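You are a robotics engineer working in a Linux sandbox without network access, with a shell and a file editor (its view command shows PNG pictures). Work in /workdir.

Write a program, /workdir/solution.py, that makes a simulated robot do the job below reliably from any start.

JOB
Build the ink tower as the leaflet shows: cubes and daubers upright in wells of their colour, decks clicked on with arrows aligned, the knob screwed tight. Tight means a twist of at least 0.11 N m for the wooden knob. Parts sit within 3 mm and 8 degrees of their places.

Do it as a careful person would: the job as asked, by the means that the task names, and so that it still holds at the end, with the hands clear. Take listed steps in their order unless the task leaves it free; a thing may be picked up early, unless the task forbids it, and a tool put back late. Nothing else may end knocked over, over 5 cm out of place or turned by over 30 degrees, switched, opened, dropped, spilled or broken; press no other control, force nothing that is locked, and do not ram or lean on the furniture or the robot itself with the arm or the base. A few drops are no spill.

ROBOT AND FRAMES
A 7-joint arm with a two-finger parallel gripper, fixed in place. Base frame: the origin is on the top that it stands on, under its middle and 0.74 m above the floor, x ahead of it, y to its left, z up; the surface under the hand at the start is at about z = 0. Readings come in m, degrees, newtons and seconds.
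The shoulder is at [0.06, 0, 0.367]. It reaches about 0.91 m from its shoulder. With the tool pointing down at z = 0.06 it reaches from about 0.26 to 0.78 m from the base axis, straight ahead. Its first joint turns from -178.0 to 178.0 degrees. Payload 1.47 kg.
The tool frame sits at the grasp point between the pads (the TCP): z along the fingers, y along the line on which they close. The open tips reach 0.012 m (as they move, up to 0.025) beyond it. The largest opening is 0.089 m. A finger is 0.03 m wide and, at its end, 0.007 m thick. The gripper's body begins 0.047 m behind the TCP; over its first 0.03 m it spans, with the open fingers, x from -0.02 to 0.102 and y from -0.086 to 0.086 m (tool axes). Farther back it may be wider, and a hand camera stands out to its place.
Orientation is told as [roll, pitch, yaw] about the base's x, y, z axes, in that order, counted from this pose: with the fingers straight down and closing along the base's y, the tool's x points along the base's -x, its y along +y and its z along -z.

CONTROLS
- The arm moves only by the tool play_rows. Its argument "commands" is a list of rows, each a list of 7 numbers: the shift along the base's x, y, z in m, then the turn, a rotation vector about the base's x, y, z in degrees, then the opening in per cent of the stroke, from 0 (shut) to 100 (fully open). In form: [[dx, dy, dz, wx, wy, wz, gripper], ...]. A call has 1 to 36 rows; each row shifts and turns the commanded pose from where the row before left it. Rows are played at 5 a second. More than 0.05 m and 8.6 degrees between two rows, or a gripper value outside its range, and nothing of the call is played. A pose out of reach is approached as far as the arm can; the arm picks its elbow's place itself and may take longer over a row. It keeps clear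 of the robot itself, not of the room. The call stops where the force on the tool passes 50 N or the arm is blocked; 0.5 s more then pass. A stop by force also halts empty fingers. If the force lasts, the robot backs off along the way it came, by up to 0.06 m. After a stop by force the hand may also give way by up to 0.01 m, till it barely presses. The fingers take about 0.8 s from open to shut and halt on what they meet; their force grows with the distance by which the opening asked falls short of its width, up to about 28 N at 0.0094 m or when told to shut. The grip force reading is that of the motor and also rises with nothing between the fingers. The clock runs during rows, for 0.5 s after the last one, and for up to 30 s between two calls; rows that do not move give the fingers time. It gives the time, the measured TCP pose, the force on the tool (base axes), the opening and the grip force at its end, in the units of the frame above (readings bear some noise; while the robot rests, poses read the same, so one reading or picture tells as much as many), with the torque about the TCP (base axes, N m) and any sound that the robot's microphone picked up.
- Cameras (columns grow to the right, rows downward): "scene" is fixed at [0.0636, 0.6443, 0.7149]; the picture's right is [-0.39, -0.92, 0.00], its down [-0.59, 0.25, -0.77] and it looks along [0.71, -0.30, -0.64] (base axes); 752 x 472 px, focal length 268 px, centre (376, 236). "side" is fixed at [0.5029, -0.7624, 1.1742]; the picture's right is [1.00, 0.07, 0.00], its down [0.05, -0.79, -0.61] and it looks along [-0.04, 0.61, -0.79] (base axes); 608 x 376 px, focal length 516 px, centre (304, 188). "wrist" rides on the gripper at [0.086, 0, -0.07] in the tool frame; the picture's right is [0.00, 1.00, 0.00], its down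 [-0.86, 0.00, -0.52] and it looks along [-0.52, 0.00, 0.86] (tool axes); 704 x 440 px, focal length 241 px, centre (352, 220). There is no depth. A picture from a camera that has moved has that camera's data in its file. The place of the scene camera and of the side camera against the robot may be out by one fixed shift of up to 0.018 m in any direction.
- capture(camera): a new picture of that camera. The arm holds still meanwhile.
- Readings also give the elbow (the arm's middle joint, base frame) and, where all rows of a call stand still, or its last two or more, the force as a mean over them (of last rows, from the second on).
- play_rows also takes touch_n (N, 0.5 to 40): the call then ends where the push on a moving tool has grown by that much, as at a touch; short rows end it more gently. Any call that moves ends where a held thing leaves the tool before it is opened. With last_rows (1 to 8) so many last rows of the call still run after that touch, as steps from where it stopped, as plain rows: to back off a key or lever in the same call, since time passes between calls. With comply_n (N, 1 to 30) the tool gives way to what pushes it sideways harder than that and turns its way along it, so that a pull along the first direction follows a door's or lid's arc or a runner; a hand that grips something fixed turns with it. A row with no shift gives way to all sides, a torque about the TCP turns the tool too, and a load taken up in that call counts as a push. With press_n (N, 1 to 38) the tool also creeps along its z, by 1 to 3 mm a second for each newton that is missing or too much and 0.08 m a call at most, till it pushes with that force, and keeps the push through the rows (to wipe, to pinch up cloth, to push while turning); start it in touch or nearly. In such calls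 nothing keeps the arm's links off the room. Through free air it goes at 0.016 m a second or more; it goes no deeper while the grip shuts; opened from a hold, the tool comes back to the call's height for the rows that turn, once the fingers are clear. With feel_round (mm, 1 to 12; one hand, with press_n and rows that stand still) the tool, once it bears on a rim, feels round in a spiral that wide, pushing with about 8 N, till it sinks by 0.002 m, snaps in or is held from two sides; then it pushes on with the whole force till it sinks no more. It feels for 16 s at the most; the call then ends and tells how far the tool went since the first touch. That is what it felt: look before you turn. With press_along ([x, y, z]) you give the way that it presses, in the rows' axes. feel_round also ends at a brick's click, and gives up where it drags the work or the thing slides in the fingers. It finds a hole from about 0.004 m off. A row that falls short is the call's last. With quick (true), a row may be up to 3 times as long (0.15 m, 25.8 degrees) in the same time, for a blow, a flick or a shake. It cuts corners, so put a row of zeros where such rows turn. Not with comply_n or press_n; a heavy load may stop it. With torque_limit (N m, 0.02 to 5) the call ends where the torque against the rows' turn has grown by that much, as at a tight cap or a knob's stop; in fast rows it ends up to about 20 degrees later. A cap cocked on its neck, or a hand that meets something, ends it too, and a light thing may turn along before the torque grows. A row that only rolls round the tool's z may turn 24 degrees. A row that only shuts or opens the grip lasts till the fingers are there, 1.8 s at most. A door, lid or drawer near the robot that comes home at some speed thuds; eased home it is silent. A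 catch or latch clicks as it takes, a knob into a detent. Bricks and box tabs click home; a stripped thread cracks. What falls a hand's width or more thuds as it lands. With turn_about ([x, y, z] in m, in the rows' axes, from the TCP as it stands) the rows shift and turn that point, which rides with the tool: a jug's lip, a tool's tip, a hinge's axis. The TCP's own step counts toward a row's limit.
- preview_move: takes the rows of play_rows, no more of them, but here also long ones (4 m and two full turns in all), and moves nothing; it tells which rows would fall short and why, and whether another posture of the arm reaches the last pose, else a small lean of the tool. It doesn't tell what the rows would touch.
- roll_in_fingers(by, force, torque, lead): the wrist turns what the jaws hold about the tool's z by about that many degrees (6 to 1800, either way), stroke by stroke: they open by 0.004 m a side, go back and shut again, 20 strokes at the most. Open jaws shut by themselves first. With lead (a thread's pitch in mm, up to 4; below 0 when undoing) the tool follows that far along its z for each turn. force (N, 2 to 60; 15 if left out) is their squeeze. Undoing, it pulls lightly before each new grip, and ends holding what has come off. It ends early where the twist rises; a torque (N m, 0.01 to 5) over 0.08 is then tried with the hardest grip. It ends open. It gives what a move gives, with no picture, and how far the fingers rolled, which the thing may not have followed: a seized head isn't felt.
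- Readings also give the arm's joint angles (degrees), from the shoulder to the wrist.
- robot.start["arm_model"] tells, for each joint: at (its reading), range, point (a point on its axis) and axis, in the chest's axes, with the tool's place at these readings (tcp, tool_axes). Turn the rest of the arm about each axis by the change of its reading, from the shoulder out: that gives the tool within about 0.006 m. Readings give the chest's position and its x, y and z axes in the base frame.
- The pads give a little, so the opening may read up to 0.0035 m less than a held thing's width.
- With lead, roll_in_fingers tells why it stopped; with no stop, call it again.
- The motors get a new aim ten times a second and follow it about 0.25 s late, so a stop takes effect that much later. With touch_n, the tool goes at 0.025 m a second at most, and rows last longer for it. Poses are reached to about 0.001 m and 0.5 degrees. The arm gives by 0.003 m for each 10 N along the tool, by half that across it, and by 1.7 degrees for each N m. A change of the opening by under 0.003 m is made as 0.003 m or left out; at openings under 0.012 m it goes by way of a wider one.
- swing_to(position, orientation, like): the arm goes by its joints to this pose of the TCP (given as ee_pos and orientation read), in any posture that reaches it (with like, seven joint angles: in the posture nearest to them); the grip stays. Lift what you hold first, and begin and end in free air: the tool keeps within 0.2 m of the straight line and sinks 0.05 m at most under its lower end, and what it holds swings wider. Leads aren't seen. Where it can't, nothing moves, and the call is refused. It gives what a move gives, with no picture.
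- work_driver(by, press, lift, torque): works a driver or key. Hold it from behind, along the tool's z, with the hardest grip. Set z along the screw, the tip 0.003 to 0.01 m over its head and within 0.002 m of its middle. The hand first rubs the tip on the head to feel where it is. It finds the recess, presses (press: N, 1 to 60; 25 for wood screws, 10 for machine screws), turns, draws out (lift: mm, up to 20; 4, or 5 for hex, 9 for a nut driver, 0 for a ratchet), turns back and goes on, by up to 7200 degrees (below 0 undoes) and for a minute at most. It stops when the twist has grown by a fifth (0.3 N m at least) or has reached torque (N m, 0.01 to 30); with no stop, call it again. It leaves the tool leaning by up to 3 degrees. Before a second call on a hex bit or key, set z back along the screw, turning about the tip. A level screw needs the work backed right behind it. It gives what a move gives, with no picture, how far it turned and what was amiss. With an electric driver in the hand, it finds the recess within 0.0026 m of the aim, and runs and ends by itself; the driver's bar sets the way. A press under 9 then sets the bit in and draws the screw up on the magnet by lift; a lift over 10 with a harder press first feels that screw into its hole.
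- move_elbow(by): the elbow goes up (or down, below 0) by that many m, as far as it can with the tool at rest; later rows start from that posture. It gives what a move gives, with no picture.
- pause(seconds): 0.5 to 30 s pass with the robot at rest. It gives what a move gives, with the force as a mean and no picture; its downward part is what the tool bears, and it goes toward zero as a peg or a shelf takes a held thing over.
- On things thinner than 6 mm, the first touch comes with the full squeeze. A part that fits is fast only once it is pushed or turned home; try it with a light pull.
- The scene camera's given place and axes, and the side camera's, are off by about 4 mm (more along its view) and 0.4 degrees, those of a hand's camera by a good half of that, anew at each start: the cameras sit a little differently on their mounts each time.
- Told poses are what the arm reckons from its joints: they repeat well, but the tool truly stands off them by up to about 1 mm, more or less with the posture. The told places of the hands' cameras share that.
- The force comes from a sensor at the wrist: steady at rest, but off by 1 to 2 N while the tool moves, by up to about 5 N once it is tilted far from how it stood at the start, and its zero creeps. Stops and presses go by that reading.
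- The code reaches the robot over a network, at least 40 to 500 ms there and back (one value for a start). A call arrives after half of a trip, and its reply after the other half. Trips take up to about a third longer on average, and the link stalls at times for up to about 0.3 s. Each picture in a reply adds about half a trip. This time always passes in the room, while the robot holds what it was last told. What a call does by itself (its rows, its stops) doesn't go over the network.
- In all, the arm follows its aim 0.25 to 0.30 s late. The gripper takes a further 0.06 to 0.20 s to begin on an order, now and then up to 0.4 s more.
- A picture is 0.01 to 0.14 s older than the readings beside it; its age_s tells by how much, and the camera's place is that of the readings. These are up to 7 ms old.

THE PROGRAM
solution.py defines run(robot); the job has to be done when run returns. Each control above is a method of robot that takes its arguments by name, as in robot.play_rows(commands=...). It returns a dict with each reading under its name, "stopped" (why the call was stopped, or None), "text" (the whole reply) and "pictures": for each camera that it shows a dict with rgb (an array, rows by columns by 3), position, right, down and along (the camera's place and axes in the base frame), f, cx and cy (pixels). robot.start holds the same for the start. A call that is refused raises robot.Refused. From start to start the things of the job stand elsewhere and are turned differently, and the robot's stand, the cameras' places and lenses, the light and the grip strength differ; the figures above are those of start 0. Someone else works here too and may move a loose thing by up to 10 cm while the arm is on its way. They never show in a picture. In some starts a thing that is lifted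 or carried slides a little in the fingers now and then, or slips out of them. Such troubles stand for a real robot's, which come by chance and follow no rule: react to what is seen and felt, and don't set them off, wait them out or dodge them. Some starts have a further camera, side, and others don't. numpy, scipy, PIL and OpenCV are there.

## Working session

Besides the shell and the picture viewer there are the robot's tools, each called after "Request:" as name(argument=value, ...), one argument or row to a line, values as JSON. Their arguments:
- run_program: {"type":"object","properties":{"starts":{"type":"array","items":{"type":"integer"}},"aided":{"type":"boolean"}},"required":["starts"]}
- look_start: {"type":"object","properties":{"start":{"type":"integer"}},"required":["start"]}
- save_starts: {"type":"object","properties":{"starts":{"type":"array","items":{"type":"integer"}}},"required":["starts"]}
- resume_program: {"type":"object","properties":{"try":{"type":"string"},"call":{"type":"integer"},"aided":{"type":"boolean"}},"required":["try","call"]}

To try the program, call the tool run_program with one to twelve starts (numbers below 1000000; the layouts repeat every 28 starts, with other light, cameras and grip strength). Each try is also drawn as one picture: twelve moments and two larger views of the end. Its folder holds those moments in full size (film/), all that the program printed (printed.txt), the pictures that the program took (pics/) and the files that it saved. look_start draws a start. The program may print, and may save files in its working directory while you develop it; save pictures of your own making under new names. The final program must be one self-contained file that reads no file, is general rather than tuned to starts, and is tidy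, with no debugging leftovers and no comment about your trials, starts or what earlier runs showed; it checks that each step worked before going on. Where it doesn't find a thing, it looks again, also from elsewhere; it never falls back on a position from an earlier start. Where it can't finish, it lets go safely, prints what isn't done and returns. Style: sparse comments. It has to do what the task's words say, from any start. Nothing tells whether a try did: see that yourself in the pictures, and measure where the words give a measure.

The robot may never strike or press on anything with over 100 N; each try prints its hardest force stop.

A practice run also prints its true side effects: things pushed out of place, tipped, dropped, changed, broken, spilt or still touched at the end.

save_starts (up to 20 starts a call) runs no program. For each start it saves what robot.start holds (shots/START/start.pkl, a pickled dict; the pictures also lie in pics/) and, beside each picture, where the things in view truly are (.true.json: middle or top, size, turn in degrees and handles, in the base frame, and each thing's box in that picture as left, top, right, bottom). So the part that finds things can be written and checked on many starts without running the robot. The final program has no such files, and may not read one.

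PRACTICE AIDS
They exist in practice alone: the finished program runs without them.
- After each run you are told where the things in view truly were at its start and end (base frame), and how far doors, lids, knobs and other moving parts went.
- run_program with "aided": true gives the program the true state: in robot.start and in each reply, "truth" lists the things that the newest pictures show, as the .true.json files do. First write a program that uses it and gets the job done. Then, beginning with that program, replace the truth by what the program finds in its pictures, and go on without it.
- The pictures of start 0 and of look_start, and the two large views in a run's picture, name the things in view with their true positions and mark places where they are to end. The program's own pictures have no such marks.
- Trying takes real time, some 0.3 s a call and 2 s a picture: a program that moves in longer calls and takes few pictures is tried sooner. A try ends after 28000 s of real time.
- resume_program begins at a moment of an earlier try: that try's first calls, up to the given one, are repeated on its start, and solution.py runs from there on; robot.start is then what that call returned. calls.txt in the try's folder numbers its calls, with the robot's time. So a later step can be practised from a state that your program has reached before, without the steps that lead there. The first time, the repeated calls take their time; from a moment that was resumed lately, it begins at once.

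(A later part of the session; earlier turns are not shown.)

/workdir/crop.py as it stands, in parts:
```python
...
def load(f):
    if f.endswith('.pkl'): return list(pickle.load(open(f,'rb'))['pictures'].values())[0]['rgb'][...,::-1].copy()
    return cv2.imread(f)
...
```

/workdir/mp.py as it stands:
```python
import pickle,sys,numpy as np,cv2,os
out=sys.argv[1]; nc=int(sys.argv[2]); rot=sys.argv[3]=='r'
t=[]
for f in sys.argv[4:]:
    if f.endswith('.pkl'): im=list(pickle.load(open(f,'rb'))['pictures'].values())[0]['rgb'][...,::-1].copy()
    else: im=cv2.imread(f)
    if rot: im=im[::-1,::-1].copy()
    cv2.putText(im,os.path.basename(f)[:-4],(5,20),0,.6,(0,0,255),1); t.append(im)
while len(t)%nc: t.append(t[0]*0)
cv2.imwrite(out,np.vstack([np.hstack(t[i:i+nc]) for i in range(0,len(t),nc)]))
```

```bash
cd /workdir/runs/004_start2; grep -v '^go' printed.txt | cut -c1-260 | grep -v 'every row' | head -70; grep -n -i 'stop\|short' printed.txt | grep ':go' | cut -c1-600; ls *.pkl; python3 ../../mp.py ../../m.png 3 n 1[2-9]_*.pkl 22_*.pkl
```

```text
180 0.16 0 would fall short: row 2 (row 2: the arm would meet the robot's body; short by 0.214 m and 0.0 degrees; no clear posture reaches the last pose from here; it does with the tool turned by [-21.0, 21.0, 0.0] degrees about the base axes)
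180 0.16 10 would fall short: row 2 (row 2: the arm would meet the robot's body; short by 0.028 m and 0.0 degrees; no clear posture reaches the last pose from here; it does with the tool turned by [0.0, 15.0, 0.0] degrees about the base axes)
180 0.16 20 would fall short: row 2 (row 2: the arm would meet the robot's body; short by 0.009 m and 0.0 degrees; no clear posture reaches the last pose from here; it does with the tool turned by [-10.0, 11.0, 4.0] degrees about the base axes)
180 0.16 30 would fall short: row 2 (row 2: the arm would meet the robot's body; short by 0.073 m and 0.0 degrees; another posture of the arm reaches the last pose)
180 0.177 0 would fall short: row 2 (row 2: the arm would meet the robot's body; short by 0.213 m and 0.0 degrees; no clear posture reaches the last pose from here; it does with the tool turned by [-11.0, 11.0, 0.0] degrees about the base axes)
180 0.177 10 would fall short: row 2 (row 2: the arm would meet the robot's body; short by 0.17 m and 0.0 degrees; no clear posture reaches the last pose from here; it does with the tool turned by [-15.0, 0.0, 3.0] degrees about the base axes)
180 0.177 20 would fall short: row 2 (row 2: the arm would meet the robot's body; short by 0.124 m and 0.0 degrees; another posture of the arm reaches the last pose)
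180 0.2 0 would fall short: row 2 (row 2: the arm would meet the robot's body; short by 0.197 m and 0.0 degrees; another posture of the arm reaches the last pose)
180 0.2 10 would fall short: row 2 (row 2: the arm would meet the robot's body; short by 0.154 m and 0.0 degrees; another posture of the arm reaches the last pose)
180 0.2 20 would fall short: row 2 (row 2: the arm would meet the robot's body; short by 0.102 m and 0.0 degrees; another posture of the arm reaches the last pose)
180 0.22 0 would fall short: row 2 (row 2: the arm would meet the robot's body; short by 0.185 m and 0.0 degrees; another posture of the arm reaches the last pose)
180 0.22 20 would fall short: row 2 (row 2: the arm would meet the robot's body; short by 0.068 m and 0.0 degrees; another posture of the arm reaches the last pose)
180 0.24 0 would fall short: row 2 (row 2: the arm would meet the robot's body; short by 0.174 m and 0.0 degrees; another posture of the arm reaches the last pose)
180 0.24 10 would fall short: row 2 (row 2: the arm would meet the robot's body; short by 0.128 m and 0.0 degrees; another posture of the arm reaches the last pose)
90 0.16 0 would fall short: row 2 (row 2: the arm would meet the robot's body; short by 0.214 m and 0.0 degrees; no clear posture reaches the last pose from here)
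90 0.16 10 would fall short: row 2 (row 2: the arm would meet the robot's body; short by 0.174 m and 0.0 degrees; no clear posture reaches the last pose from here)
90 0.16 20 would fall short: row 2 (row 2: the arm would meet the robot's body; short by 0.125 m and 0.0 degrees; no clear posture reaches the last pose from here)
90 0.16 30 would fall short: row 2 (row 2: the arm would meet the robot's body; short by 0.061 m and 0.0 degrees; no clear posture reaches the last pose from here)
90 0.16 40 would fall short: row 2 (row 2: the arm would meet the robot's body; short by 0.035 m and 0.0 degrees; no clear posture reaches the last pose from here)
90 0.16 50 would fall short: row 2 (row 2: the arm would meet the robot's body; short by 0.027 m and 0.0 degrees; no clear posture reaches the last pose from here; it does with the tool turned by [0.0, 30.0, 0.0] degrees about the base axes)
90 0.177 0 would fall short: row 2 (row 2: the arm would meet the robot's body; short by 0.213 m and 0.0 degrees; no clear posture reaches the last pose from here)
90 0.177 10 would fall short: row 2 (row 2: the arm would meet the robot's body; short by 0.17 m and 0.0 degrees; no clear posture reaches the last pose from here)
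90 0.177 20 would fall short: row 2 (row 2: the arm would meet the robot's body; short by 0.114 m and 0.0 degrees; no clear posture reaches the last pose from here)
90 0.177 30 would fall short: row 2 (row 2: the arm would meet the robot's body; short by 0.02 m and 0.0 degrees; no clear posture reaches the last pose from here; it does with the tool turned by [0.0, 30.0, 0.0] degrees about the base axes)
90 0.177 40 would fall short: row 2 (row 2: the arm would meet the robot's body; short by 0.015 m and 0.0 degrees; no clear posture reaches the last pose from here; it does with the tool turned by [0.0, 15.0, 0.0] degrees about the base axes)
90 0.177 50 would fall short: row 2 (row 2: the arm would meet the robot's body; short by 0.005 m and 0.0 degrees; no clear posture reaches the last pose from here; it does with the tool turned by [-7.0, 11.0, 8.0] degrees about the base axes)
90 0.2 0 would fall short: row 2 (row 2: the arm would meet the robot's body; short by 0.197 m and 0.0 degrees; no clear posture reaches the last pose from here; it does with the tool turned by [-21.0, 21.0, 0.0] degrees about the base axes)
90 0.2 10 would fall short: row 2 (row 2: the arm would meet the robot's body; short by 0.154 m and 0.0 degrees; no clear posture reaches the last pose from here; it does with the tool turned by [0.0, 15.0, 0.0] degrees about the base axes)
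90 0.2 20 would fall short: row 2 (row 2: the arm would meet the robot's body; short by 0.089 m and 0.0 degrees; no clear posture reaches the last pose from here; it does with the tool turned by [-10.0, 11.0, 4.0] degrees about the base axes)
90 0.22 0 would fall short: row 2 (row 2: the arm would meet the robot's body; short by 0.185 m and 0.0 degrees; no clear posture reaches the last pose from here; it does with the tool turned by [-11.0, 11.0, 0.0] degrees about the base axes)
90 0.22 10 would fall short: row 2 (row 2: the arm would meet the robot's body; short by 0.139 m and 0.0 degrees; another posture of the arm reaches the last pose)
90 0.22 20 would fall short: row 2 (row 2: the arm would meet the robot's body; short by 0.051 m and 0.0 degrees; another posture of the arm reaches the last pose)
90 0.24 0 would fall short: row 2 (row 2: the arm would meet the robot's body; short by 0.174 m and 0.0 degrees; another posture of the arm reaches the last pose)
90 0.24 10 would fall short: row 2 (row 2: the arm would meet the robot's body; short by 0.123 m and 0.0 degrees; another posture of the arm reaches the last pose)
135 0.16 0 would fall short: row 2 (row 2: the arm would meet the robot's body; short by 0.214 m and 0.0 degrees; no clear posture reaches the last pose from here)
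135 0.16 10 would fall short: row 2 (row 2: the arm would meet the robot's body; short by 0.175 m and 0.0 degrees; no clear posture reaches the last pose from here)
135 0.16 20 would fall short: row 2 (row 2: the arm would meet the robot's body; short by 0.128 m and 0.0 degrees; no clear posture reaches the last pose from here)
135 0.16 30 would fall short: row 2 (row 2: the arm would meet the robot's body; short by 0.067 m and 0.0 degrees; no clear posture reaches the last pose from here)
135 0.16 40 would fall short: row 2 (row 2: the arm would meet the robot's body; short by 0.029 m and 0.0 degrees; no clear posture reaches the last pose from here)
135 0.16 50 would fall short: row 2 (row 2: the arm would meet the robot's body; short by 0.024 m and 0.0 degrees; no clear posture reaches the last pose from here; it does with the tool turned by [-14.0, 21.0, 16.0] degrees about the base axes)
135 0.177 0 would fall short: row 2 (row 2: the arm would meet the robot's body; short by 0.213 m and 0.0 degrees; no clear posture reaches the last pose from here; it does with the tool turned by [0.0, 30.0, 0.0] degrees about the base axes)
135 0.177 10 would fall short: row 2 (row 2: joint 4 at its end (1 is at the shoulder); short by 0.053 m and 0.0 degrees; no clear posture reaches the last pose from here; it does with the tool turned by [0.0, 15.0, 0.0] degrees about the base axes)
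135 0.177 20 would fall short: row 2 (row 2: the arm would meet the robot's body; short by 0.118 m and 0.0 degrees; no clear posture reaches the last pose from here; it does with the tool turned by [-10.0, 11.0, 4.0] degrees about the base axes)
135 0.2 0 would fall short: row 2 (row 2: the arm would meet the robot's body; short by 0.197 m and 0.0 degrees; no clear posture reaches the last pose from here; it does with the tool turned by [-11.0, 11.0, 0.0] degrees about the base axes)
135 0.2 10 would fall short: row 2 (row 2: the arm would meet the robot's body; short by 0.156 m and 0.0 degrees; another posture of the arm reaches the last pose)
135 0.2 20 would fall short: row 2 (row 2: the arm would meet the robot's body; short by 0.094 m and 0.0 degrees; another posture of the arm reaches the last pose)
135 0.22 0 would fall short: row 2 (row 2: the arm would meet the robot's body; short by 0.185 m and 0.0 degrees; another posture of the arm reaches the last pose)
135 0.22 20 would fall short: row 2 (row 2: the arm would meet the robot's body; short by 0.062 m and 0.0 degrees; another posture of the arm reaches the last pose)
135 0.24 0 would fall short: row 2 (row 2: the arm would meet the robot's body; short by 0.174 m and 0.0 degrees; another posture of the arm reaches the last pose)
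135 0.24 10 would fall short: row 2 (row 2: the arm would meet the robot's body; short by 0.127 m and 0.0 degrees; another posture of the arm reaches the last pose)
24:go [ 0.108 -0.355  0.05 ] -> time: 66.1 | ee_pos: [0.1016, -0.3525, 0.0524] | orientation: [0.2, -51.9, -90.2] | ft_force: [0.0, 0.2, 0.0] | wrist_torque: [-0.02, 0.02, 0.01] | width: 0.0887 | finger_force: 0.0 | joint angles: [-90.8, 64.5, 11.2, 157.9, 9.4, -94.7, 175.4] | elbow: [0.0658, -0.2869, 0.4459] | out of reach, approached as far as the arm can: row 2 (row 2: joint 6, 7 at its end (1 is at the shoulder); short by 0.007 m and 3.0 degrees) | joints allow a turn about the tool's z of: [0.0, -40.0] | chest position: [-0.0001, 0.0001, 0.367] | chest axes: [[1.0, 0.0, 0.0], [0.0, 1.0, 0
25:go [ 0.078 -0.495  0.07 ] -> time: 67.7 | ee_pos: [0.0866, -0.4466, 0.0635] | orientation: [-0.6, -51.2, -89.9] | ft_force: [-0.1, -0.5, 0.4] | wrist_torque: [0.08, 0.0, 0.01] | width: 0.0887 | finger_force: 0.1 | joint angles: [-107.2, 56.2, 22.6, 149.0, 9.2, -75.2, 160.3] | elbow: [-0.0011, -0.264, 0.49] | joints allow a turn about the tool's z of: [90.0, -360.0] | chest position: [-0.0001, 0.0001, 0.367] | chest axes: [[1.0, 0.0, 0.0], [0.0, 1.0, 0.0], [0.0, 0.0, 1.0]] | stops so far: 1, the hardest at 50 N | stopped in row 4: the force on the tool passed its limit at 50 N (the readings 
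26:go [ 0.078 -0.335  0.2  ] -> time: 72.2 | ee_pos: [0.0776, -0.3339, 0.1991] | orientation: [0.2, 0.3, -0.1] | ft_force: [0.4, -0.3, 0.1] | wrist_torque: [0.04, 0.06, 0.0] | width: 0.0887 | finger_force: 0.2 | joint angles: [-150.9, -29.9, 66.4, 152.2, 37.6, 47.8, 64.8] | elbow: [0.195, 0.0201, 0.6319] | joints allow a turn about the tool's z of: [130.0, -260.0] | chest position: [-0.0001, 0.0001, 0.367] | chest axes: [[1.0, 0.0, 0.0], [0.0, 1.0, 0.0], [0.0, 0.0, 1.0]] | stops so far: 1, the hardest at 50 N []
27:go [ 0.33 -0.2   0.25] -> time: 77.1 | ee_pos: [0.3304, -0.2003, 0.2503] | orientation: [-0.1, -0.5, 139.9] | ft_force: [-0.6, -0.1, 0.9] | wrist_torque: [-0.02, -0.06, 0.0] | width: 0.0887 | finger_force: 0.2 | joint angles: [-91.8, -32.3, 53.4, 148.3, 30.8, 57.0, -21.2] | elbow: [0.1061, 0.1289, 0.631] | joints allow a turn about the tool's z of: [220.0, -170.0] | chest position: [-0.0001, 0.0001, 0.367] | chest axes: [[1.0, 0.0, 0.0], [0.0, 1.0, 0.0], [0.0, 0.0, 1.0]] | stops so far: 1, the hardest at 50 N []
28:go [0.36 0.   0.25] -> time: 79.3 | ee_pos: [0.3586, 0.0007, 0.2497] | orientation: [0.2, 0.1, -179.8] | ft_force: [-0.1, -0.2, 0.1] | wrist_torque: [0.03, -0.01, 0.0] | width: 0.0887 | finger_force: 0.0 | joint angles: [-56.8, -48.0, 54.5, 154.2, 41.6, 65.3, -34.1] | elbow: [-0.012, 0.188, 0.586] | joints allow a turn about the tool's z of: [230.0, -20.0] | chest position: [-0.0001, 0.0001, 0.367] | chest axes: [[1.0, 0.0001, 0.0], [-0.0001, 1.0, 0.0], [0.0, 0.0, 1.0]] | stops so far: 1, the hardest at 50 N []
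29:go [0.3  0.03 0.12] -> time: 81.5 | ee_pos: [0.3269, 0.0164, 0.1782] | orientation: [0.1, 0.1, -179.9] | ft_force: [-0.1, 0.1, 0.2] | wrist_torque: [-0.03, 0.0, 0.01] | width: 0.0887 | finger_force: 0.1 | joint angles: [-59.4, -58.5, 70.7, 162.9, 62.3, 65.3, -41.7] | elbow: [-0.02, 0.2322, 0.535] | out of reach, approached as far as the arm can: row 3 (row 3: the arm would meet the robot's body; short by 0.029 m and 0.0 degrees) | joints allow a turn about the tool's z of: [0.0, -10.0] | chest position: [-0.0001, 0.0001, 0.367] | chest axes: [[1.0, 0.0, 0.0], [0.0, 1.0, 0.0], [0.0, 0.0, 1.0
00_tower_base.pkl
01_tower_base.pkl
02_tower_base.pkl
03_tower_base.pkl
04_cube_deck.pkl
05_cube_deck.pkl
06_cube_deck.pkl
07_cube_deck.pkl
08_dauber_deck.pkl
09_dauber_deck.pkl
10_dauber_deck.pkl
11_dauber_deck.pkl
12_knob.pkl
13_knob.pkl
14_knob_side.pkl
15_knob_side.pkl
16_low_side.pkl
17_plate.pkl
18_plate.pkl
19_sc.pkl
20_side.pkl
21_plate.pklTraceback (most recent call last):
  File "/workdir/runs/004_start2/../../mp.py", line 5, in <module>
    if f.endswith('.pkl'): im=list(pickle.load(open(f,'rb'))['pictures'].values())[0]['rgb'][...,::-1].copy()
                                               ~~~~^^^^^^^^
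FileNotFoundError: [Errno 2] No such file or directory: '22_*.pkl'
```

View /workdir/m.png

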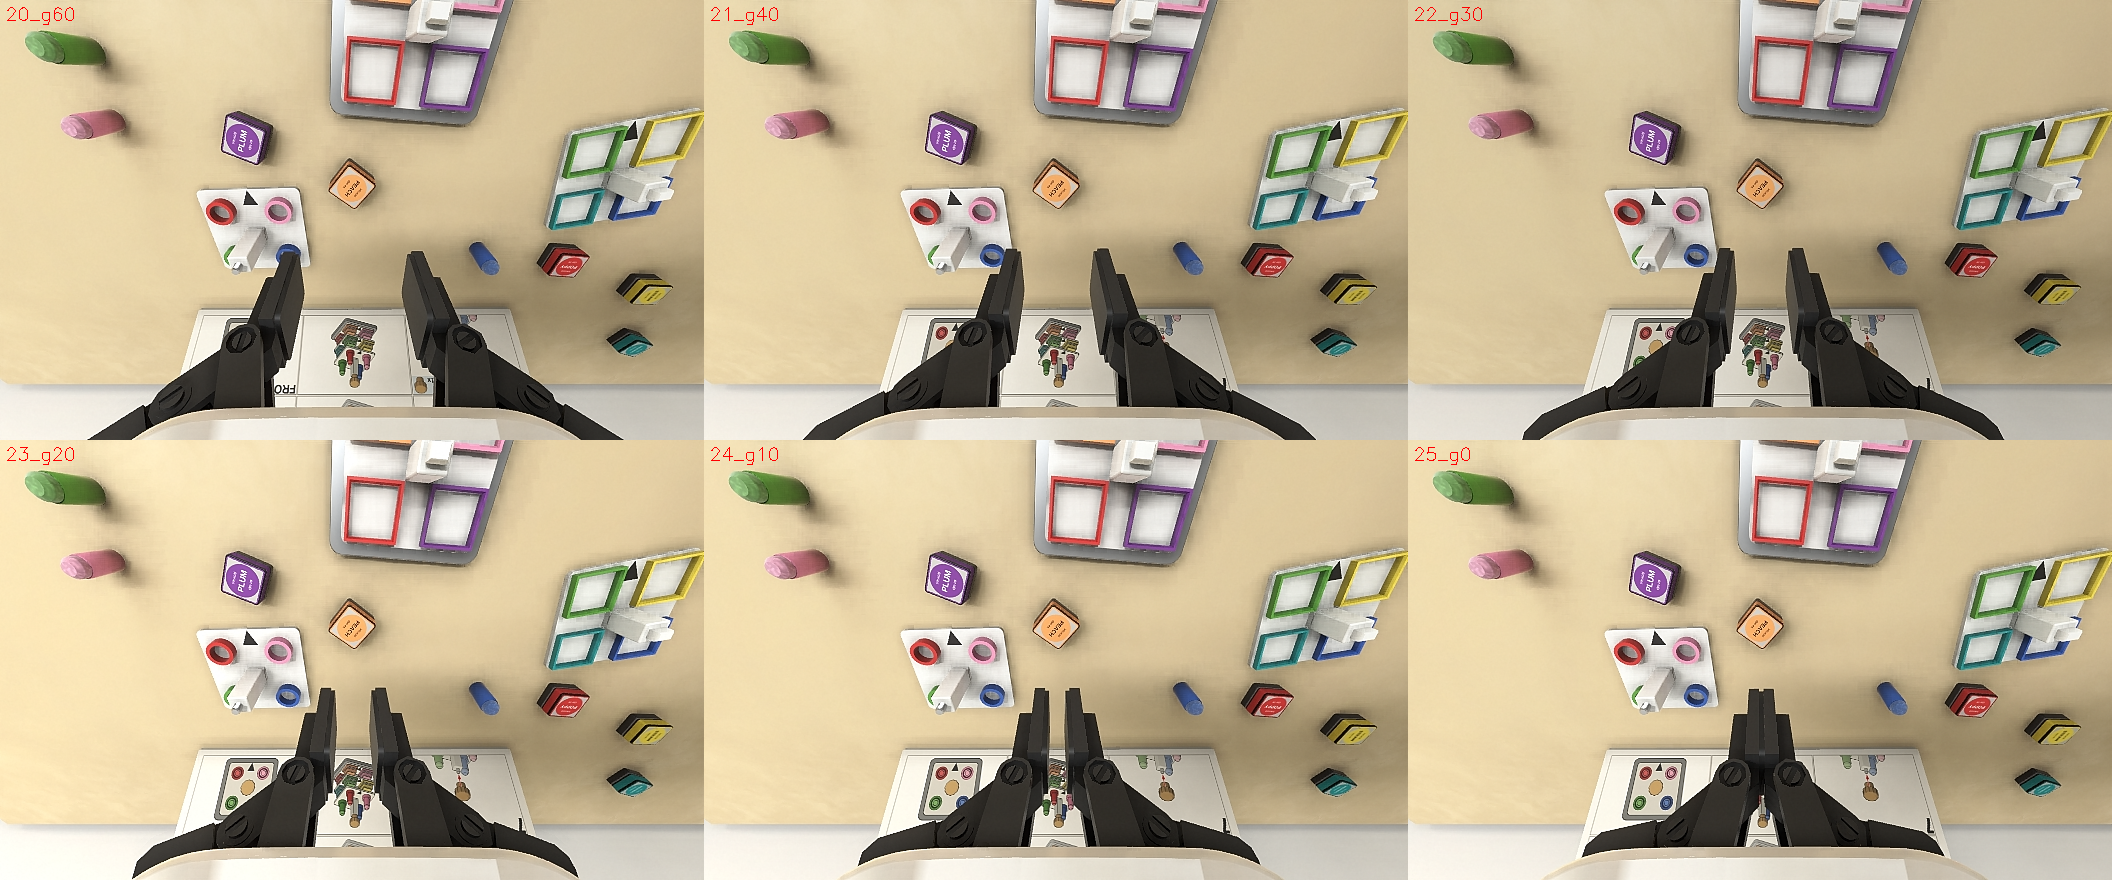

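```bash
cd /workdir/runs/004_start2; python3 ../../mp.py ../../m.png 2 n 1[4-8]_*.pkl 21_*.pkl
```

```text
(no output)
```

View /workdir/m.png

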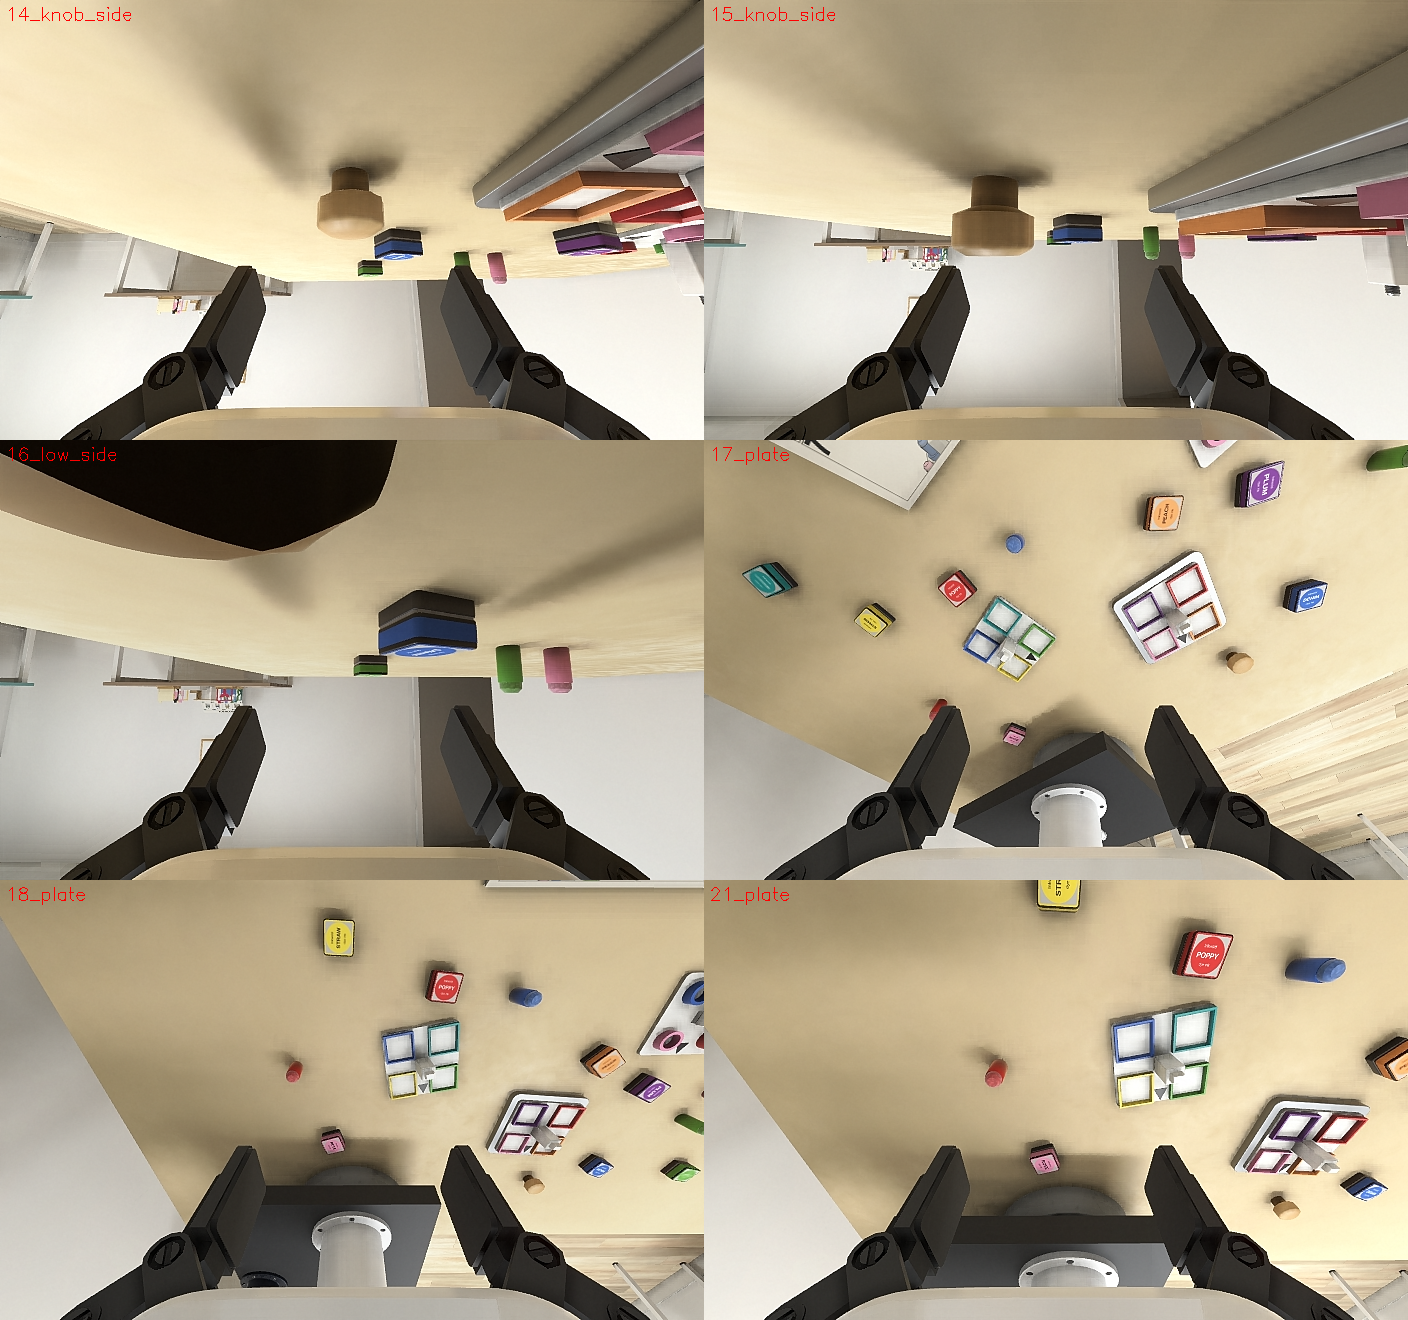

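```bash
mkdir -p /workdir/dev; cd /workdir/dev; cat > geo.py <<'E'
# first measurement of the geometry: edge fit with free dimensions
import sys,pickle,glob,numpy as np,cv2
from scipy.spatial.transform import Rotation as Rot
from scipy.ndimage import map_coordinates
from scipy.optimize import least_squares
np.set_printoptions(precision=4,suppress=True,linewidth=150)
def rect(a,b,c=(0,0)): return np.array([(a,b),(-a,b),(-a,-b),(a,-b)])+c
def circ(r,c=(0,0),n=24):
    t=np.arange(n)*2*np.pi/n; return r*1.0057*np.c_[np.cos(t),np.sin(t)]+c
COL=dict(pink=(225,130,175),orange=(235,150,70),red=(210,50,45),purple=(110,45,140),yellow=(225,205,55),green=(85,165,60),teal=(35,150,150),blue=(50,90,190),white=(225,225,222),black=(40,40,40),grey=(140,140,140),table=(215,195,145),wood=(225,175,110))
Q=[(-1,-1),(1,-1),(1,1),(-1,1)]
def model(kind,g):
    if kind in('base','cdeck'):
        z=g['zb'] if kind=='base' else 0
        P=[(rect(50,50),None,z,z+g['t'],'white')]
        if kind=='base': P.append((rect(60,60),None,0,z,'grey'))
        z+=g['t']
        for q,c in zip(Q,('pink','orange','red','purple') if kind=='base' else('yellow','green','teal','blue')):
            o=np.array(q)*g['pitch']; P.append((rect(g['wo'],g['wo'],o),rect(g['wi'],g['wi'],o),z,z+g['wh'],c))
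        P.append((rect(g['post'],g['post']),None,z,z+g['ph'],'white'))
        P.append((rect(g['pegx'],g['pegy']),None,z+g['ph'],z+g['ph']+g['pegh'],'white'))
    else:
        z=g['t']; P=[(rect(50,50),None,0,z,'white')]
        for q,c in zip(Q,('pink','red','green','blue')):
            o=np.array(q)*g['dpitch']; P.append((circ(g['ro'],o),circ(g['ri'],o),z,z+g['rh'],c))
        P.append((rect(g['post'],g['post']),None,z,z+g['dph'],'white'))
        P.append((circ(g['stud']),None,z+g['dph'],z+g['dph']+g['sh'],'grey'))
    P.append((np.array([(0,-g['a0']),(g['aw'],-g['a1']),(-g['aw'],-g['a1'])]),None,z,z+.2,'black'))
    return P
def samples(P,counts=None):
    pts=[];tan=[];cn=[];k=0
    for out,hole,z0,z1,c in P:
        for ring in (out,hole):
            if ring is None: continue
            for a,b in zip(ring,np.roll(ring,-1,0)):
                for p,q in (((*a,z0),(*b,z0)),((*a,z1),(*b,z1)),((*a,z0),(*a,z1))):
                    p,q=np.array(p),np.array(q); L=np.linalg.norm(q-p)
                    n=int(L/2.) if counts is None else counts[k]; k+=1; cn.append(n)
                    if n: pts.append(p+(q-p)*((np.arange(n)+.5)/n)[:,None]); tan.append(np.tile((q-p)/L,(n,1)))
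    return np.vstack(pts),np.vstack(tan),cn
def clip(ring,o,d):
    e=np.roll(ring,-1,0)-ring; n=np.c_[e[:,1],-e[:,0]]; num=(n*ring).sum(1)-n@o[:2]; den=d[:,:2]@n.T
    t=num/np.where(abs(den)<1e-12,1e-12,den)
    a=np.where(den<0,t,-np.inf);b=np.where(den>=0,t,np.inf)
    return a.max(1),b.min(1),a.argmax(1)
def cast(P,o,d):
    T=np.full(len(d),np.inf);C=np.tile(np.array(COL['table'],float),(len(d),1))
    for out,hole,z0,z1,c in P:
        a,b,k=clip(out,o,d); t1=(z1-o[2])/d[:,2]; t0=(z0-o[2])/d[:,2]
        top=t1>a; a=np.maximum(a,t1); b=np.minimum(b,t0)
        if hole is not None:
            h0,h1,_=clip(hole,o,d); ins=(h0<a)&(a<h1); a=np.where(ins,h1,a); top&=~ins
        hit=(a<b)&(a<T); T[hit]=a[hit]; C[hit]=np.array(COL[c])*np.where(top[hit],1,.78)[:,None]
    return T,C
G=dict(zb=10,t=4,pitch=29.5,wo=19.5,wi=17.5,wh=5,post=8,ph=37,pegx=4,pegy=3,pegh=8,dpitch=29,ro=13.5,ri=10,rh=8,dph=56,stud=3.5,sh=6,a0=48,a1=32,aw=7)
poses=dict(base=[206,-299,-94],cdeck=[317,-98,-79],ddeck=[381,-446,-88])
V=[]
for k,n in(('base','tower_base'),('cdeck','cube_deck'),('ddeck','dauber_deck')):
    for f in sorted(glob.glob(f'../runs/00[34]_start2/*_{n}*.pkl')): V.append((k,pickle.load(open(f,'rb'))['pictures']['wrist'],f))
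for k,f in(('ddeck','003_start2/04_leaf'),('ddeck','003_start2/03_leaf'),('cdeck','003_start2/15_blue_dauber'),('cdeck','003_start2/16_blue_dauber2'),('base','003_start2/23_g20'),('base','004_start2/17_plate'),('cdeck','004_start2/17_plate'),('base','003_start2/17_sealed_orange_cube')):
    V.append((k,pickle.load(open(f'../runs/{f}.pkl','rb'))['pictures']['wrist'],f))
keys=list(G)
x=np.r_[[G[k] for k in keys],np.zeros(8),np.concatenate(list(poses.values())),np.zeros(3*len(V))].astype(float); x0=x.copy(); ng=len(keys)
def unpack(x,i):
    k,p,_=V[i]; c=x[ng:ng+8]; j=list(poses).index(k); ps=x[ng+8+3*j:ng+11+3*j]
    Rc=np.c_[p['right'],p['down'],p['along']]; pc=p['position']*1000+Rc@c[:3]+x[ng+17+3*i:ng+20+3*i]; Rc=Rc@Rot.from_rotvec(c[3:6],degrees=True).as_matrix()
    Ro=Rot.from_euler('z',ps[2],degrees=True).as_matrix()
    return Ro.T@Rc,Ro.T@(pc-[ps[0],ps[1],0]),p['f']+c[6],c[7]
def proj(X,R,o,f,k1):
    c=(X-o)@R; u=c[:,:2]/c[:,2:]; u=u*(1+k1*.01*(u*u).sum(1,keepdims=True)); return u*f+[352,220]
for rng in (6,5,4,3,2,2,1.5,1.5):
    g=dict(zip(keys,x)); M={k:model(k,g) for k in poses}; S={k:samples(M[k]) for k in poses}; obs=[]
    for i,(k,p,_) in enumerate(V):
        R,o,f,k1=unpack(x,i); X,Tn,_=S[k]; u=proj(X,R,o,f,k1); t=proj(X+Tn*.1,R,o,f,k1)-u; t/=np.linalg.norm(t,axis=1)[:,None]+1e-12; n=np.c_[-t[:,1],t[:,0]]
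        ray=lambda u:np.c_[(u-[352,220])/f,np.ones(len(u))]@R.T
        vis=cast(M[k],o,X-o)[0]>.997
        d=cast(M[k],o,ray(u+n))[1]-cast(M[k],o,ray(u-n))[1]; m=np.linalg.norm(d,axis=1)
        ok=vis&(m>35)&(u[:,0]>8)&(u[:,0]<696)&(u[:,1]>8)&(u[:,1]<400)&((u[:,1]<255)|(abs(u[:,0]-352)<75))
        idx=np.where(ok)[0]; s=np.arange(-rng-.75,rng+.76,.25); uv=u[idx,None]+n[idx,None]*s[:,None]-.5
        pr=sum(map_coordinates(p['rgb'][...,c].astype(float),[uv[...,1],uv[...,0]],order=1)*(d[idx,c]/m[idx])[:,None] for c in range(3))
        gr=pr[:,4:]-pr[:,:-4]; j=gr[:,1:-1].argmax(1)+1; a=np.arange(len(j)); y0,y1,y2=gr[a,j-1],gr[a,j],gr[a,j+1]
        good=(y1>=y0)&(y1>=y2)&(y1>.2*m[idx]); off=s[2:-2][j]+.125*(y0-y2)/(y0-2*y1+y2-1e-9)
        idx=idx[good]; obs.append((idx,n[idx],u[idx]+n[idx]*off[good,None]))
    cache={}
    def res(x):
        key=x[:ng].tobytes()
        if key not in cache: g=dict(zip(keys,x)); cache[key]={k:samples(model(k,g),S[k][2])[0] for k in poses}
        X=cache[key]
        r=[((proj(X[V[i][0]][idx],*unpack(x,i))-uo)*n).sum(1) for i,(idx,n,uo) in enumerate(obs)]
        return np.concatenate(r+[(x-x0)[:ng]*.2,x[ng+17:]*3])
    sol=least_squares(res,x,loss='soft_l1',f_scale=.3,max_nfev=4); x=sol.x
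    print(rng,np.median(abs(sol.fun)),len(sol.fun))
print({k:round(float(v),2) for k,v in zip(keys,x)}); print('cam',x[ng:ng+8]); print(x[ng+8:ng+17]); print(x[ng+17:].reshape(-1,3).round(2).T)
t=[]
for i in (2,7,9,14,18,20):
    k,p,_=V[i]; im=cv2.resize(p['rgb'][...,::-1],None,fx=3,fy=3,interpolation=cv2.INTER_CUBIC); u=proj(S[k][0][obs[i][0]],*unpack(x,i))*3
    for a in u.astype(int): cv2.circle(im,tuple(a),1,(255,0,255),-1)
    c=u.mean(0).astype(int); t.append(cv2.copyMakeBorder(im,280,280,280,280,0)[c[1]:c[1]+560,c[0]:c[0]+560])
cv2.imwrite('../m.png',np.vstack([np.hstack(t[:3]),np.hstack(t[3:])]))
E
time python3 geo.py
```

```text
6 1.7176889126405426 22500
5 1.3193065201677223 23394
4 0.8387518698557002 23178
3 0.5881154794839998 22794
2 0.4217310231796608 21776
2 0.3974738923873572 22045
1.5 0.3526473004463929 21359
1.5 0.3567918982648647 21288
{'zb': 7.94, 't': 5.53, 'pitch': 28.78, 'wo': 19.33, 'wi': 16.83, 'wh': 6.44, 'post': 8.57, 'ph': 35.36, 'pegx': 5.22, 'pegy': 3.57, 'pegh': 9.19, 'dpitch': 28.53, 'ro': 12.93, 'ri': 9.43, 'rh': 8.92, 'dph': 50.63, 'stud': 3.86, 'sh': 5.93, 'a0': 49.45, 'a1': 33.52, 'aw': 7.47}
cam [-0.5253 -1.7349 -1.2318  0.0473  0.0393  0.065   0.0724  0.0719]
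[ 206.9687 -298.4855  -94.3276  317.5864  -97.4784  -78.6644  380.8416 -445.4305  -88.4672]
[[-0.02  0.01 -0.03  0.8   0.54  0.43  0.01  0.47  0.12  0.56 -0.09  0.32  0.46 -0.21  0.3   0.07 -0.6   0.52 -0.46 -0.02 -0.29 -0.67 -0.24 -0.05
  -0.54 -0.28]
 [ 0.17  0.08  0.04 -0.18  0.01 -0.03 -0.18 -0.39 -0.23  0.03  0.04 -0.45  0.22  0.17 -0.14  0.66  0.58 -0.27 -0.98 -1.23  0.85  0.48  0.03 -0.74
   0.09 -0.04]
 [-0.18 -0.13 -0.2  -0.88 -0.79 -1.04  1.54  1.49  1.58  0.69  0.47  1.03 -0.25 -1.16 -0.13 -0.45 -0.34 -0.32 -0.47 -1.7   0.55  0.54 -0.74 -0.2
   0.18 -0.22]]
real	0m31.386s
user	0m35.641s
sys	0m1.010s
```

```bash
cd /workdir/dev; sed -i "s/z=g\['zb'\] if kind=='base' else 0/z=g['zb'] if kind=='base' else 0; g=dict(g,t=g['t'] if kind=='base' else g['tc'])/; s/z=g\['t'\]; P=/z=g['td']; P=/; s/^G=dict.*/G=dict(zb=8,t=5,tc=4,td=4,pitch=28.8,wo=19.3,wi=16.9,wh=6,post=9,ph=36,pegx=5,pegy=3.5,pegh=8,dpitch=28.5,ro=13,ri=9.5,rh=9,dph=52,stud=4,sh=7,a0=49,a1=33.5,aw=7.5)/" geo.py; python3 geo.py
```

```text
6 2.3542971377086315 22791
5 2.1719921464500347 21822
4 1.9020518210708184 20141
3 0.8140889601134165 17611
2 0.4146306271946422 20527
2 0.3760164875802972 21567
1.5 0.3234879937933392 20990
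1.5 0.3141454076873698 21198
{'zb': 3.17, 't': 6.4, 'tc': 0.48, 'td': 0.7, 'pitch': 28.58, 'wo': 19.2, 'wi': 16.67, 'wh': 6.32, 'post': 8.56, 'ph': 35.11, 'pegx': 5.32, 'pegy': 3.49, 'pegh': 8.88, 'dpitch': 28.51, 'ro': 12.91, 'ri': 9.44, 'rh': 9.0, 'dph': 50.79, 'stud': 3.88, 'sh': 7.0, 'a0': 49.19, 'a1': 33.37, 'aw': 7.43}
cam [-0.2469 -3.7012  3.5144  0.1468 -0.0957  0.2816 -0.1365  0.3289]
[ 206.6212 -298.6041  -94.5811  317.3768  -97.4374  -78.9128  381.4488 -445.4913  -88.709 ]
[[-0.25 -0.23 -0.13  0.42  0.06  0.15 -0.12  2.05  0.04  0.19 -0.21  0.04  0.63  2.22  0.48  0.43  0.16  0.8  -1.8  -1.22 -1.41  0.13 -1.49 -0.96
  -1.42  0.96]
 [ 0.09  0.03 -0.    0.03 -0.17 -0.26 -0.09 -0.24 -0.11  0.06 -0.11 -0.58  0.23  0.25 -0.08  0.19  0.25 -0.03 -1.25 -1.59  1.05  0.6  -0.28 -1.9
   0.16 -0.41]
 [-0.02  0.04 -0.11 -0.89 -0.56 -0.71  0.49  0.2   0.59  0.06 -0.05  0.1   0.08 -1.25  0.23 -0.12 -0.19  0.03 -0.25 -1.55  0.06  0.11 -0.61 -0.59
  -0.37  0.  ]]
```

View /workdir/m.png

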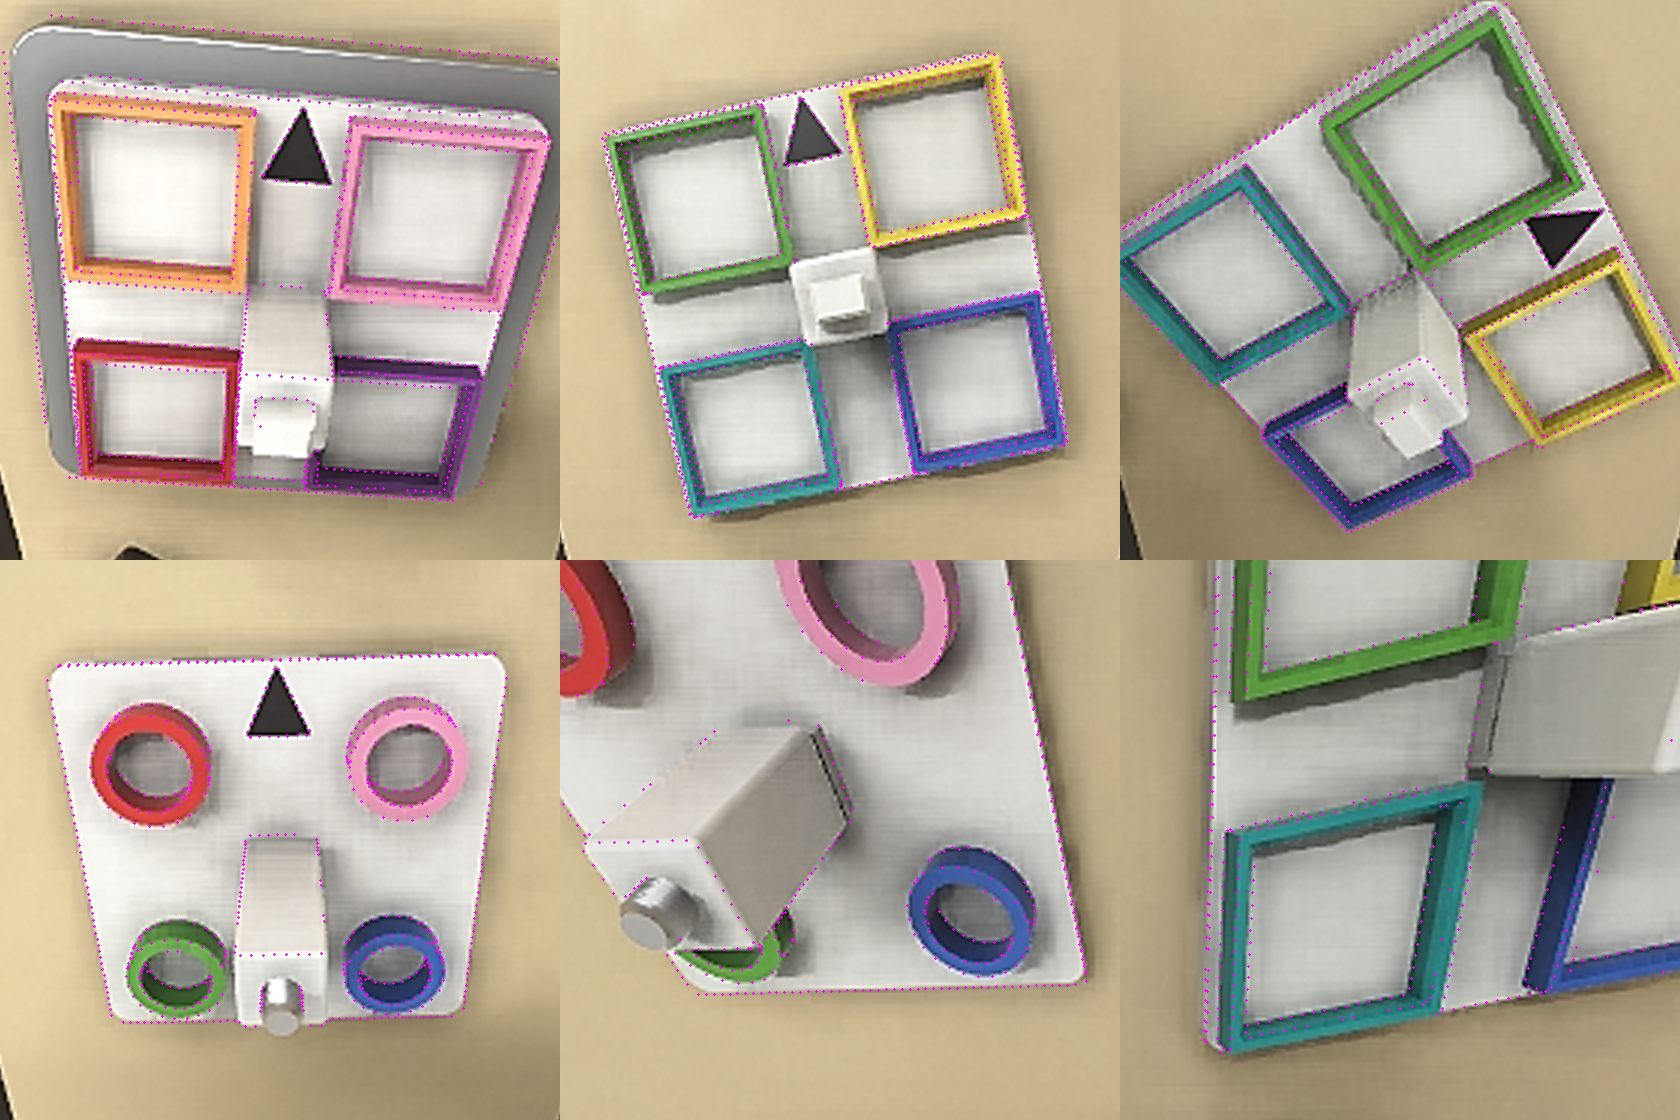

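```bash
cd /workdir/dev; cat > rect.py <<'E'
import sys,pickle,glob,numpy as np,cv2
from scipy.spatial.transform import Rotation as Rot
def ortho(p,c,yaw,z,half=60,res=4.5):
    g=(np.arange(int(2*half*res))+.5)/res-half; X,Y=np.meshgrid(g,-g); R=Rot.from_euler('z',yaw,degrees=True).as_matrix()
    W=np.stack([X,Y,X*0+z],-1)@R.T+[c[0],c[1],0]-p['position']*1000
    d=W@p['along']; u=W@p['right']/d*p['f']+p['cx']-.5; v=W@p['down']/d*p['f']+p['cy']-.5
    im=cv2.remap(p['rgb'][...,::-1].copy(),u.astype('f4'),v.astype('f4'),cv2.INTER_CUBIC)
    for k in range(-half,half+1,10):
        for l in range(-half,half+1,10): cv2.circle(im,(int((k+half)*res),int((l+half)*res)),2 if k*l==0 else 1,(255,0,255),-1)
    return im
if __name__=='__main__':
    L=lambda f:pickle.load(open('../runs/'+f+'.pkl','rb'))['pictures']['wrist']
    cv2.imwrite('../m.png',np.hstack([ortho(L('003_start2/07_tower_base'),(206,-299),-94,13),ortho(L('003_start2/10_cube_deck2'),(317,-98),-79,4),ortho(L('003_start2/12_dauber_deck2'),(381,-446),-88,4)]))
E
python3 rect.py
```

```text
(no output)
```

View /workdir/m.png

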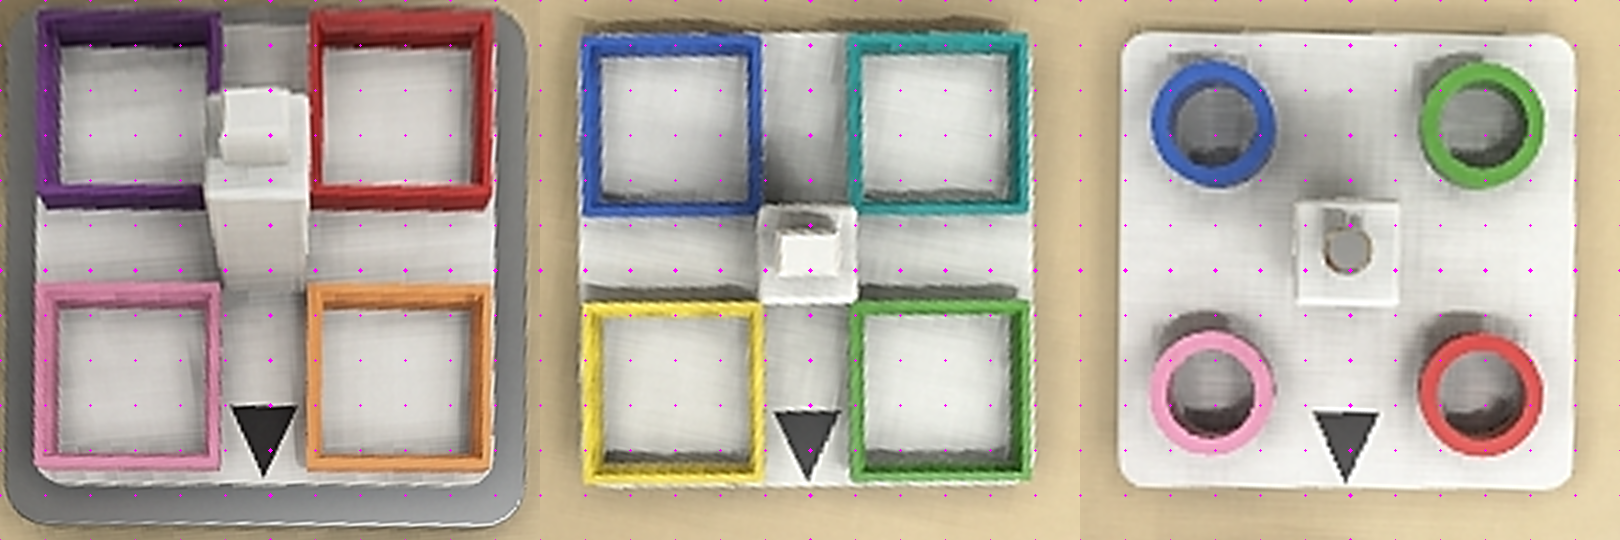

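```bash
cd /workdir/dev; python3 - <<'E'
s=open('geo.py').read()
s=s.replace("(m>35)","(m>75)")
s=s.replace("x0=x.copy();","x[len(keys)+1]=-2.2; x0=x.copy();")
s=s.replace("[(x-x0)[:ng]*.2,x[ng+17:]*3]","[(x-x0)[:ng]*.5,x[ng+17:]*4,x[ng+6:ng+8]*50]")
s=s.replace("loss='soft_l1',f_scale=.3,max_nfev=4","max_nfev=3")
s=s.replace("        return np.concatenate(r+","        if not W: W.extend(1/np.sqrt(1+(a/(.3*rng))**2) for a in r)\n        r=[a*w for a,w in zip(r,W)]\n        return np.concatenate(r+")
s=s.replace("    cache={}","    cache={}; W=[]")
s=s.replace("(6,5,4,3,2,2,1.5,1.5)","(3,3,3,2,2,2,1.5,1.5,1.5)")
s=s.replace("x=sol.x","x=sol.x; na=sum((o[0]>=len(S[V[i][0]][0])-44).sum() for i,o in enumerate(obs)); print('arrow',na)")
open('geo.py','w').write(s)
E
python3 geo.py | tail -14
```

```text
1.5 0.2439347030879848 16379
arrow 848
1.5 0.24171851675929648 16320
arrow 847
1.5 0.23913770130331874 16234
{'zb': 7.25, 't': 6.54, 'tc': 4.0, 'td': 4.74, 'pitch': 28.67, 'wo': 19.33, 'wi': 16.47, 'wh': 5.69, 'post': 8.61, 'ph': 34.93, 'pegx': 5.26, 'pegy': 3.6, 'pegh': 9.47, 'dpitch': 28.56, 'ro': 12.95, 'ri': 9.44, 'rh': 8.87, 'dph': 50.58, 'stud': 3.86, 'sh': 7.0, 'a0': 49.39, 'a1': 33.51, 'aw': 7.44}
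cam [-0.4719 -2.0224 -0.052   0.0781  0.0398  0.06   -0.002   0.0091]
[ 206.8284 -298.4109  -94.3156  317.5569  -97.3766  -78.6507  381.0786 -445.3229  -88.4287]
[[ 0.04  0.05  0.07  0.5   0.34  0.17  0.01  0.55  0.19  0.47  0.05  0.21  0.36  0.27  0.28  0.25 -0.11  0.35 -0.71 -0.69 -0.65 -0.45 -0.78 -0.56
  -0.39  0.18]
 [ 0.09  0.03  0.01 -0.05  0.14  0.08 -0.18 -0.41 -0.22 -0.03 -0.01 -0.27  0.27  0.19 -0.09  0.41  0.55 -0.05 -0.78 -0.5   0.73  0.5   0.17 -0.69
  -0.11  0.23]
 [ 0.09  0.16  0.05 -0.15 -0.28 -0.27  0.1   0.24  0.14 -0.16 -0.22  0.07  0.18 -0.36  0.21  0.04  0.07  0.17 -0.21 -0.28 -0.08 -0.19 -0.27  0.25
   0.02 -0.04]]
```

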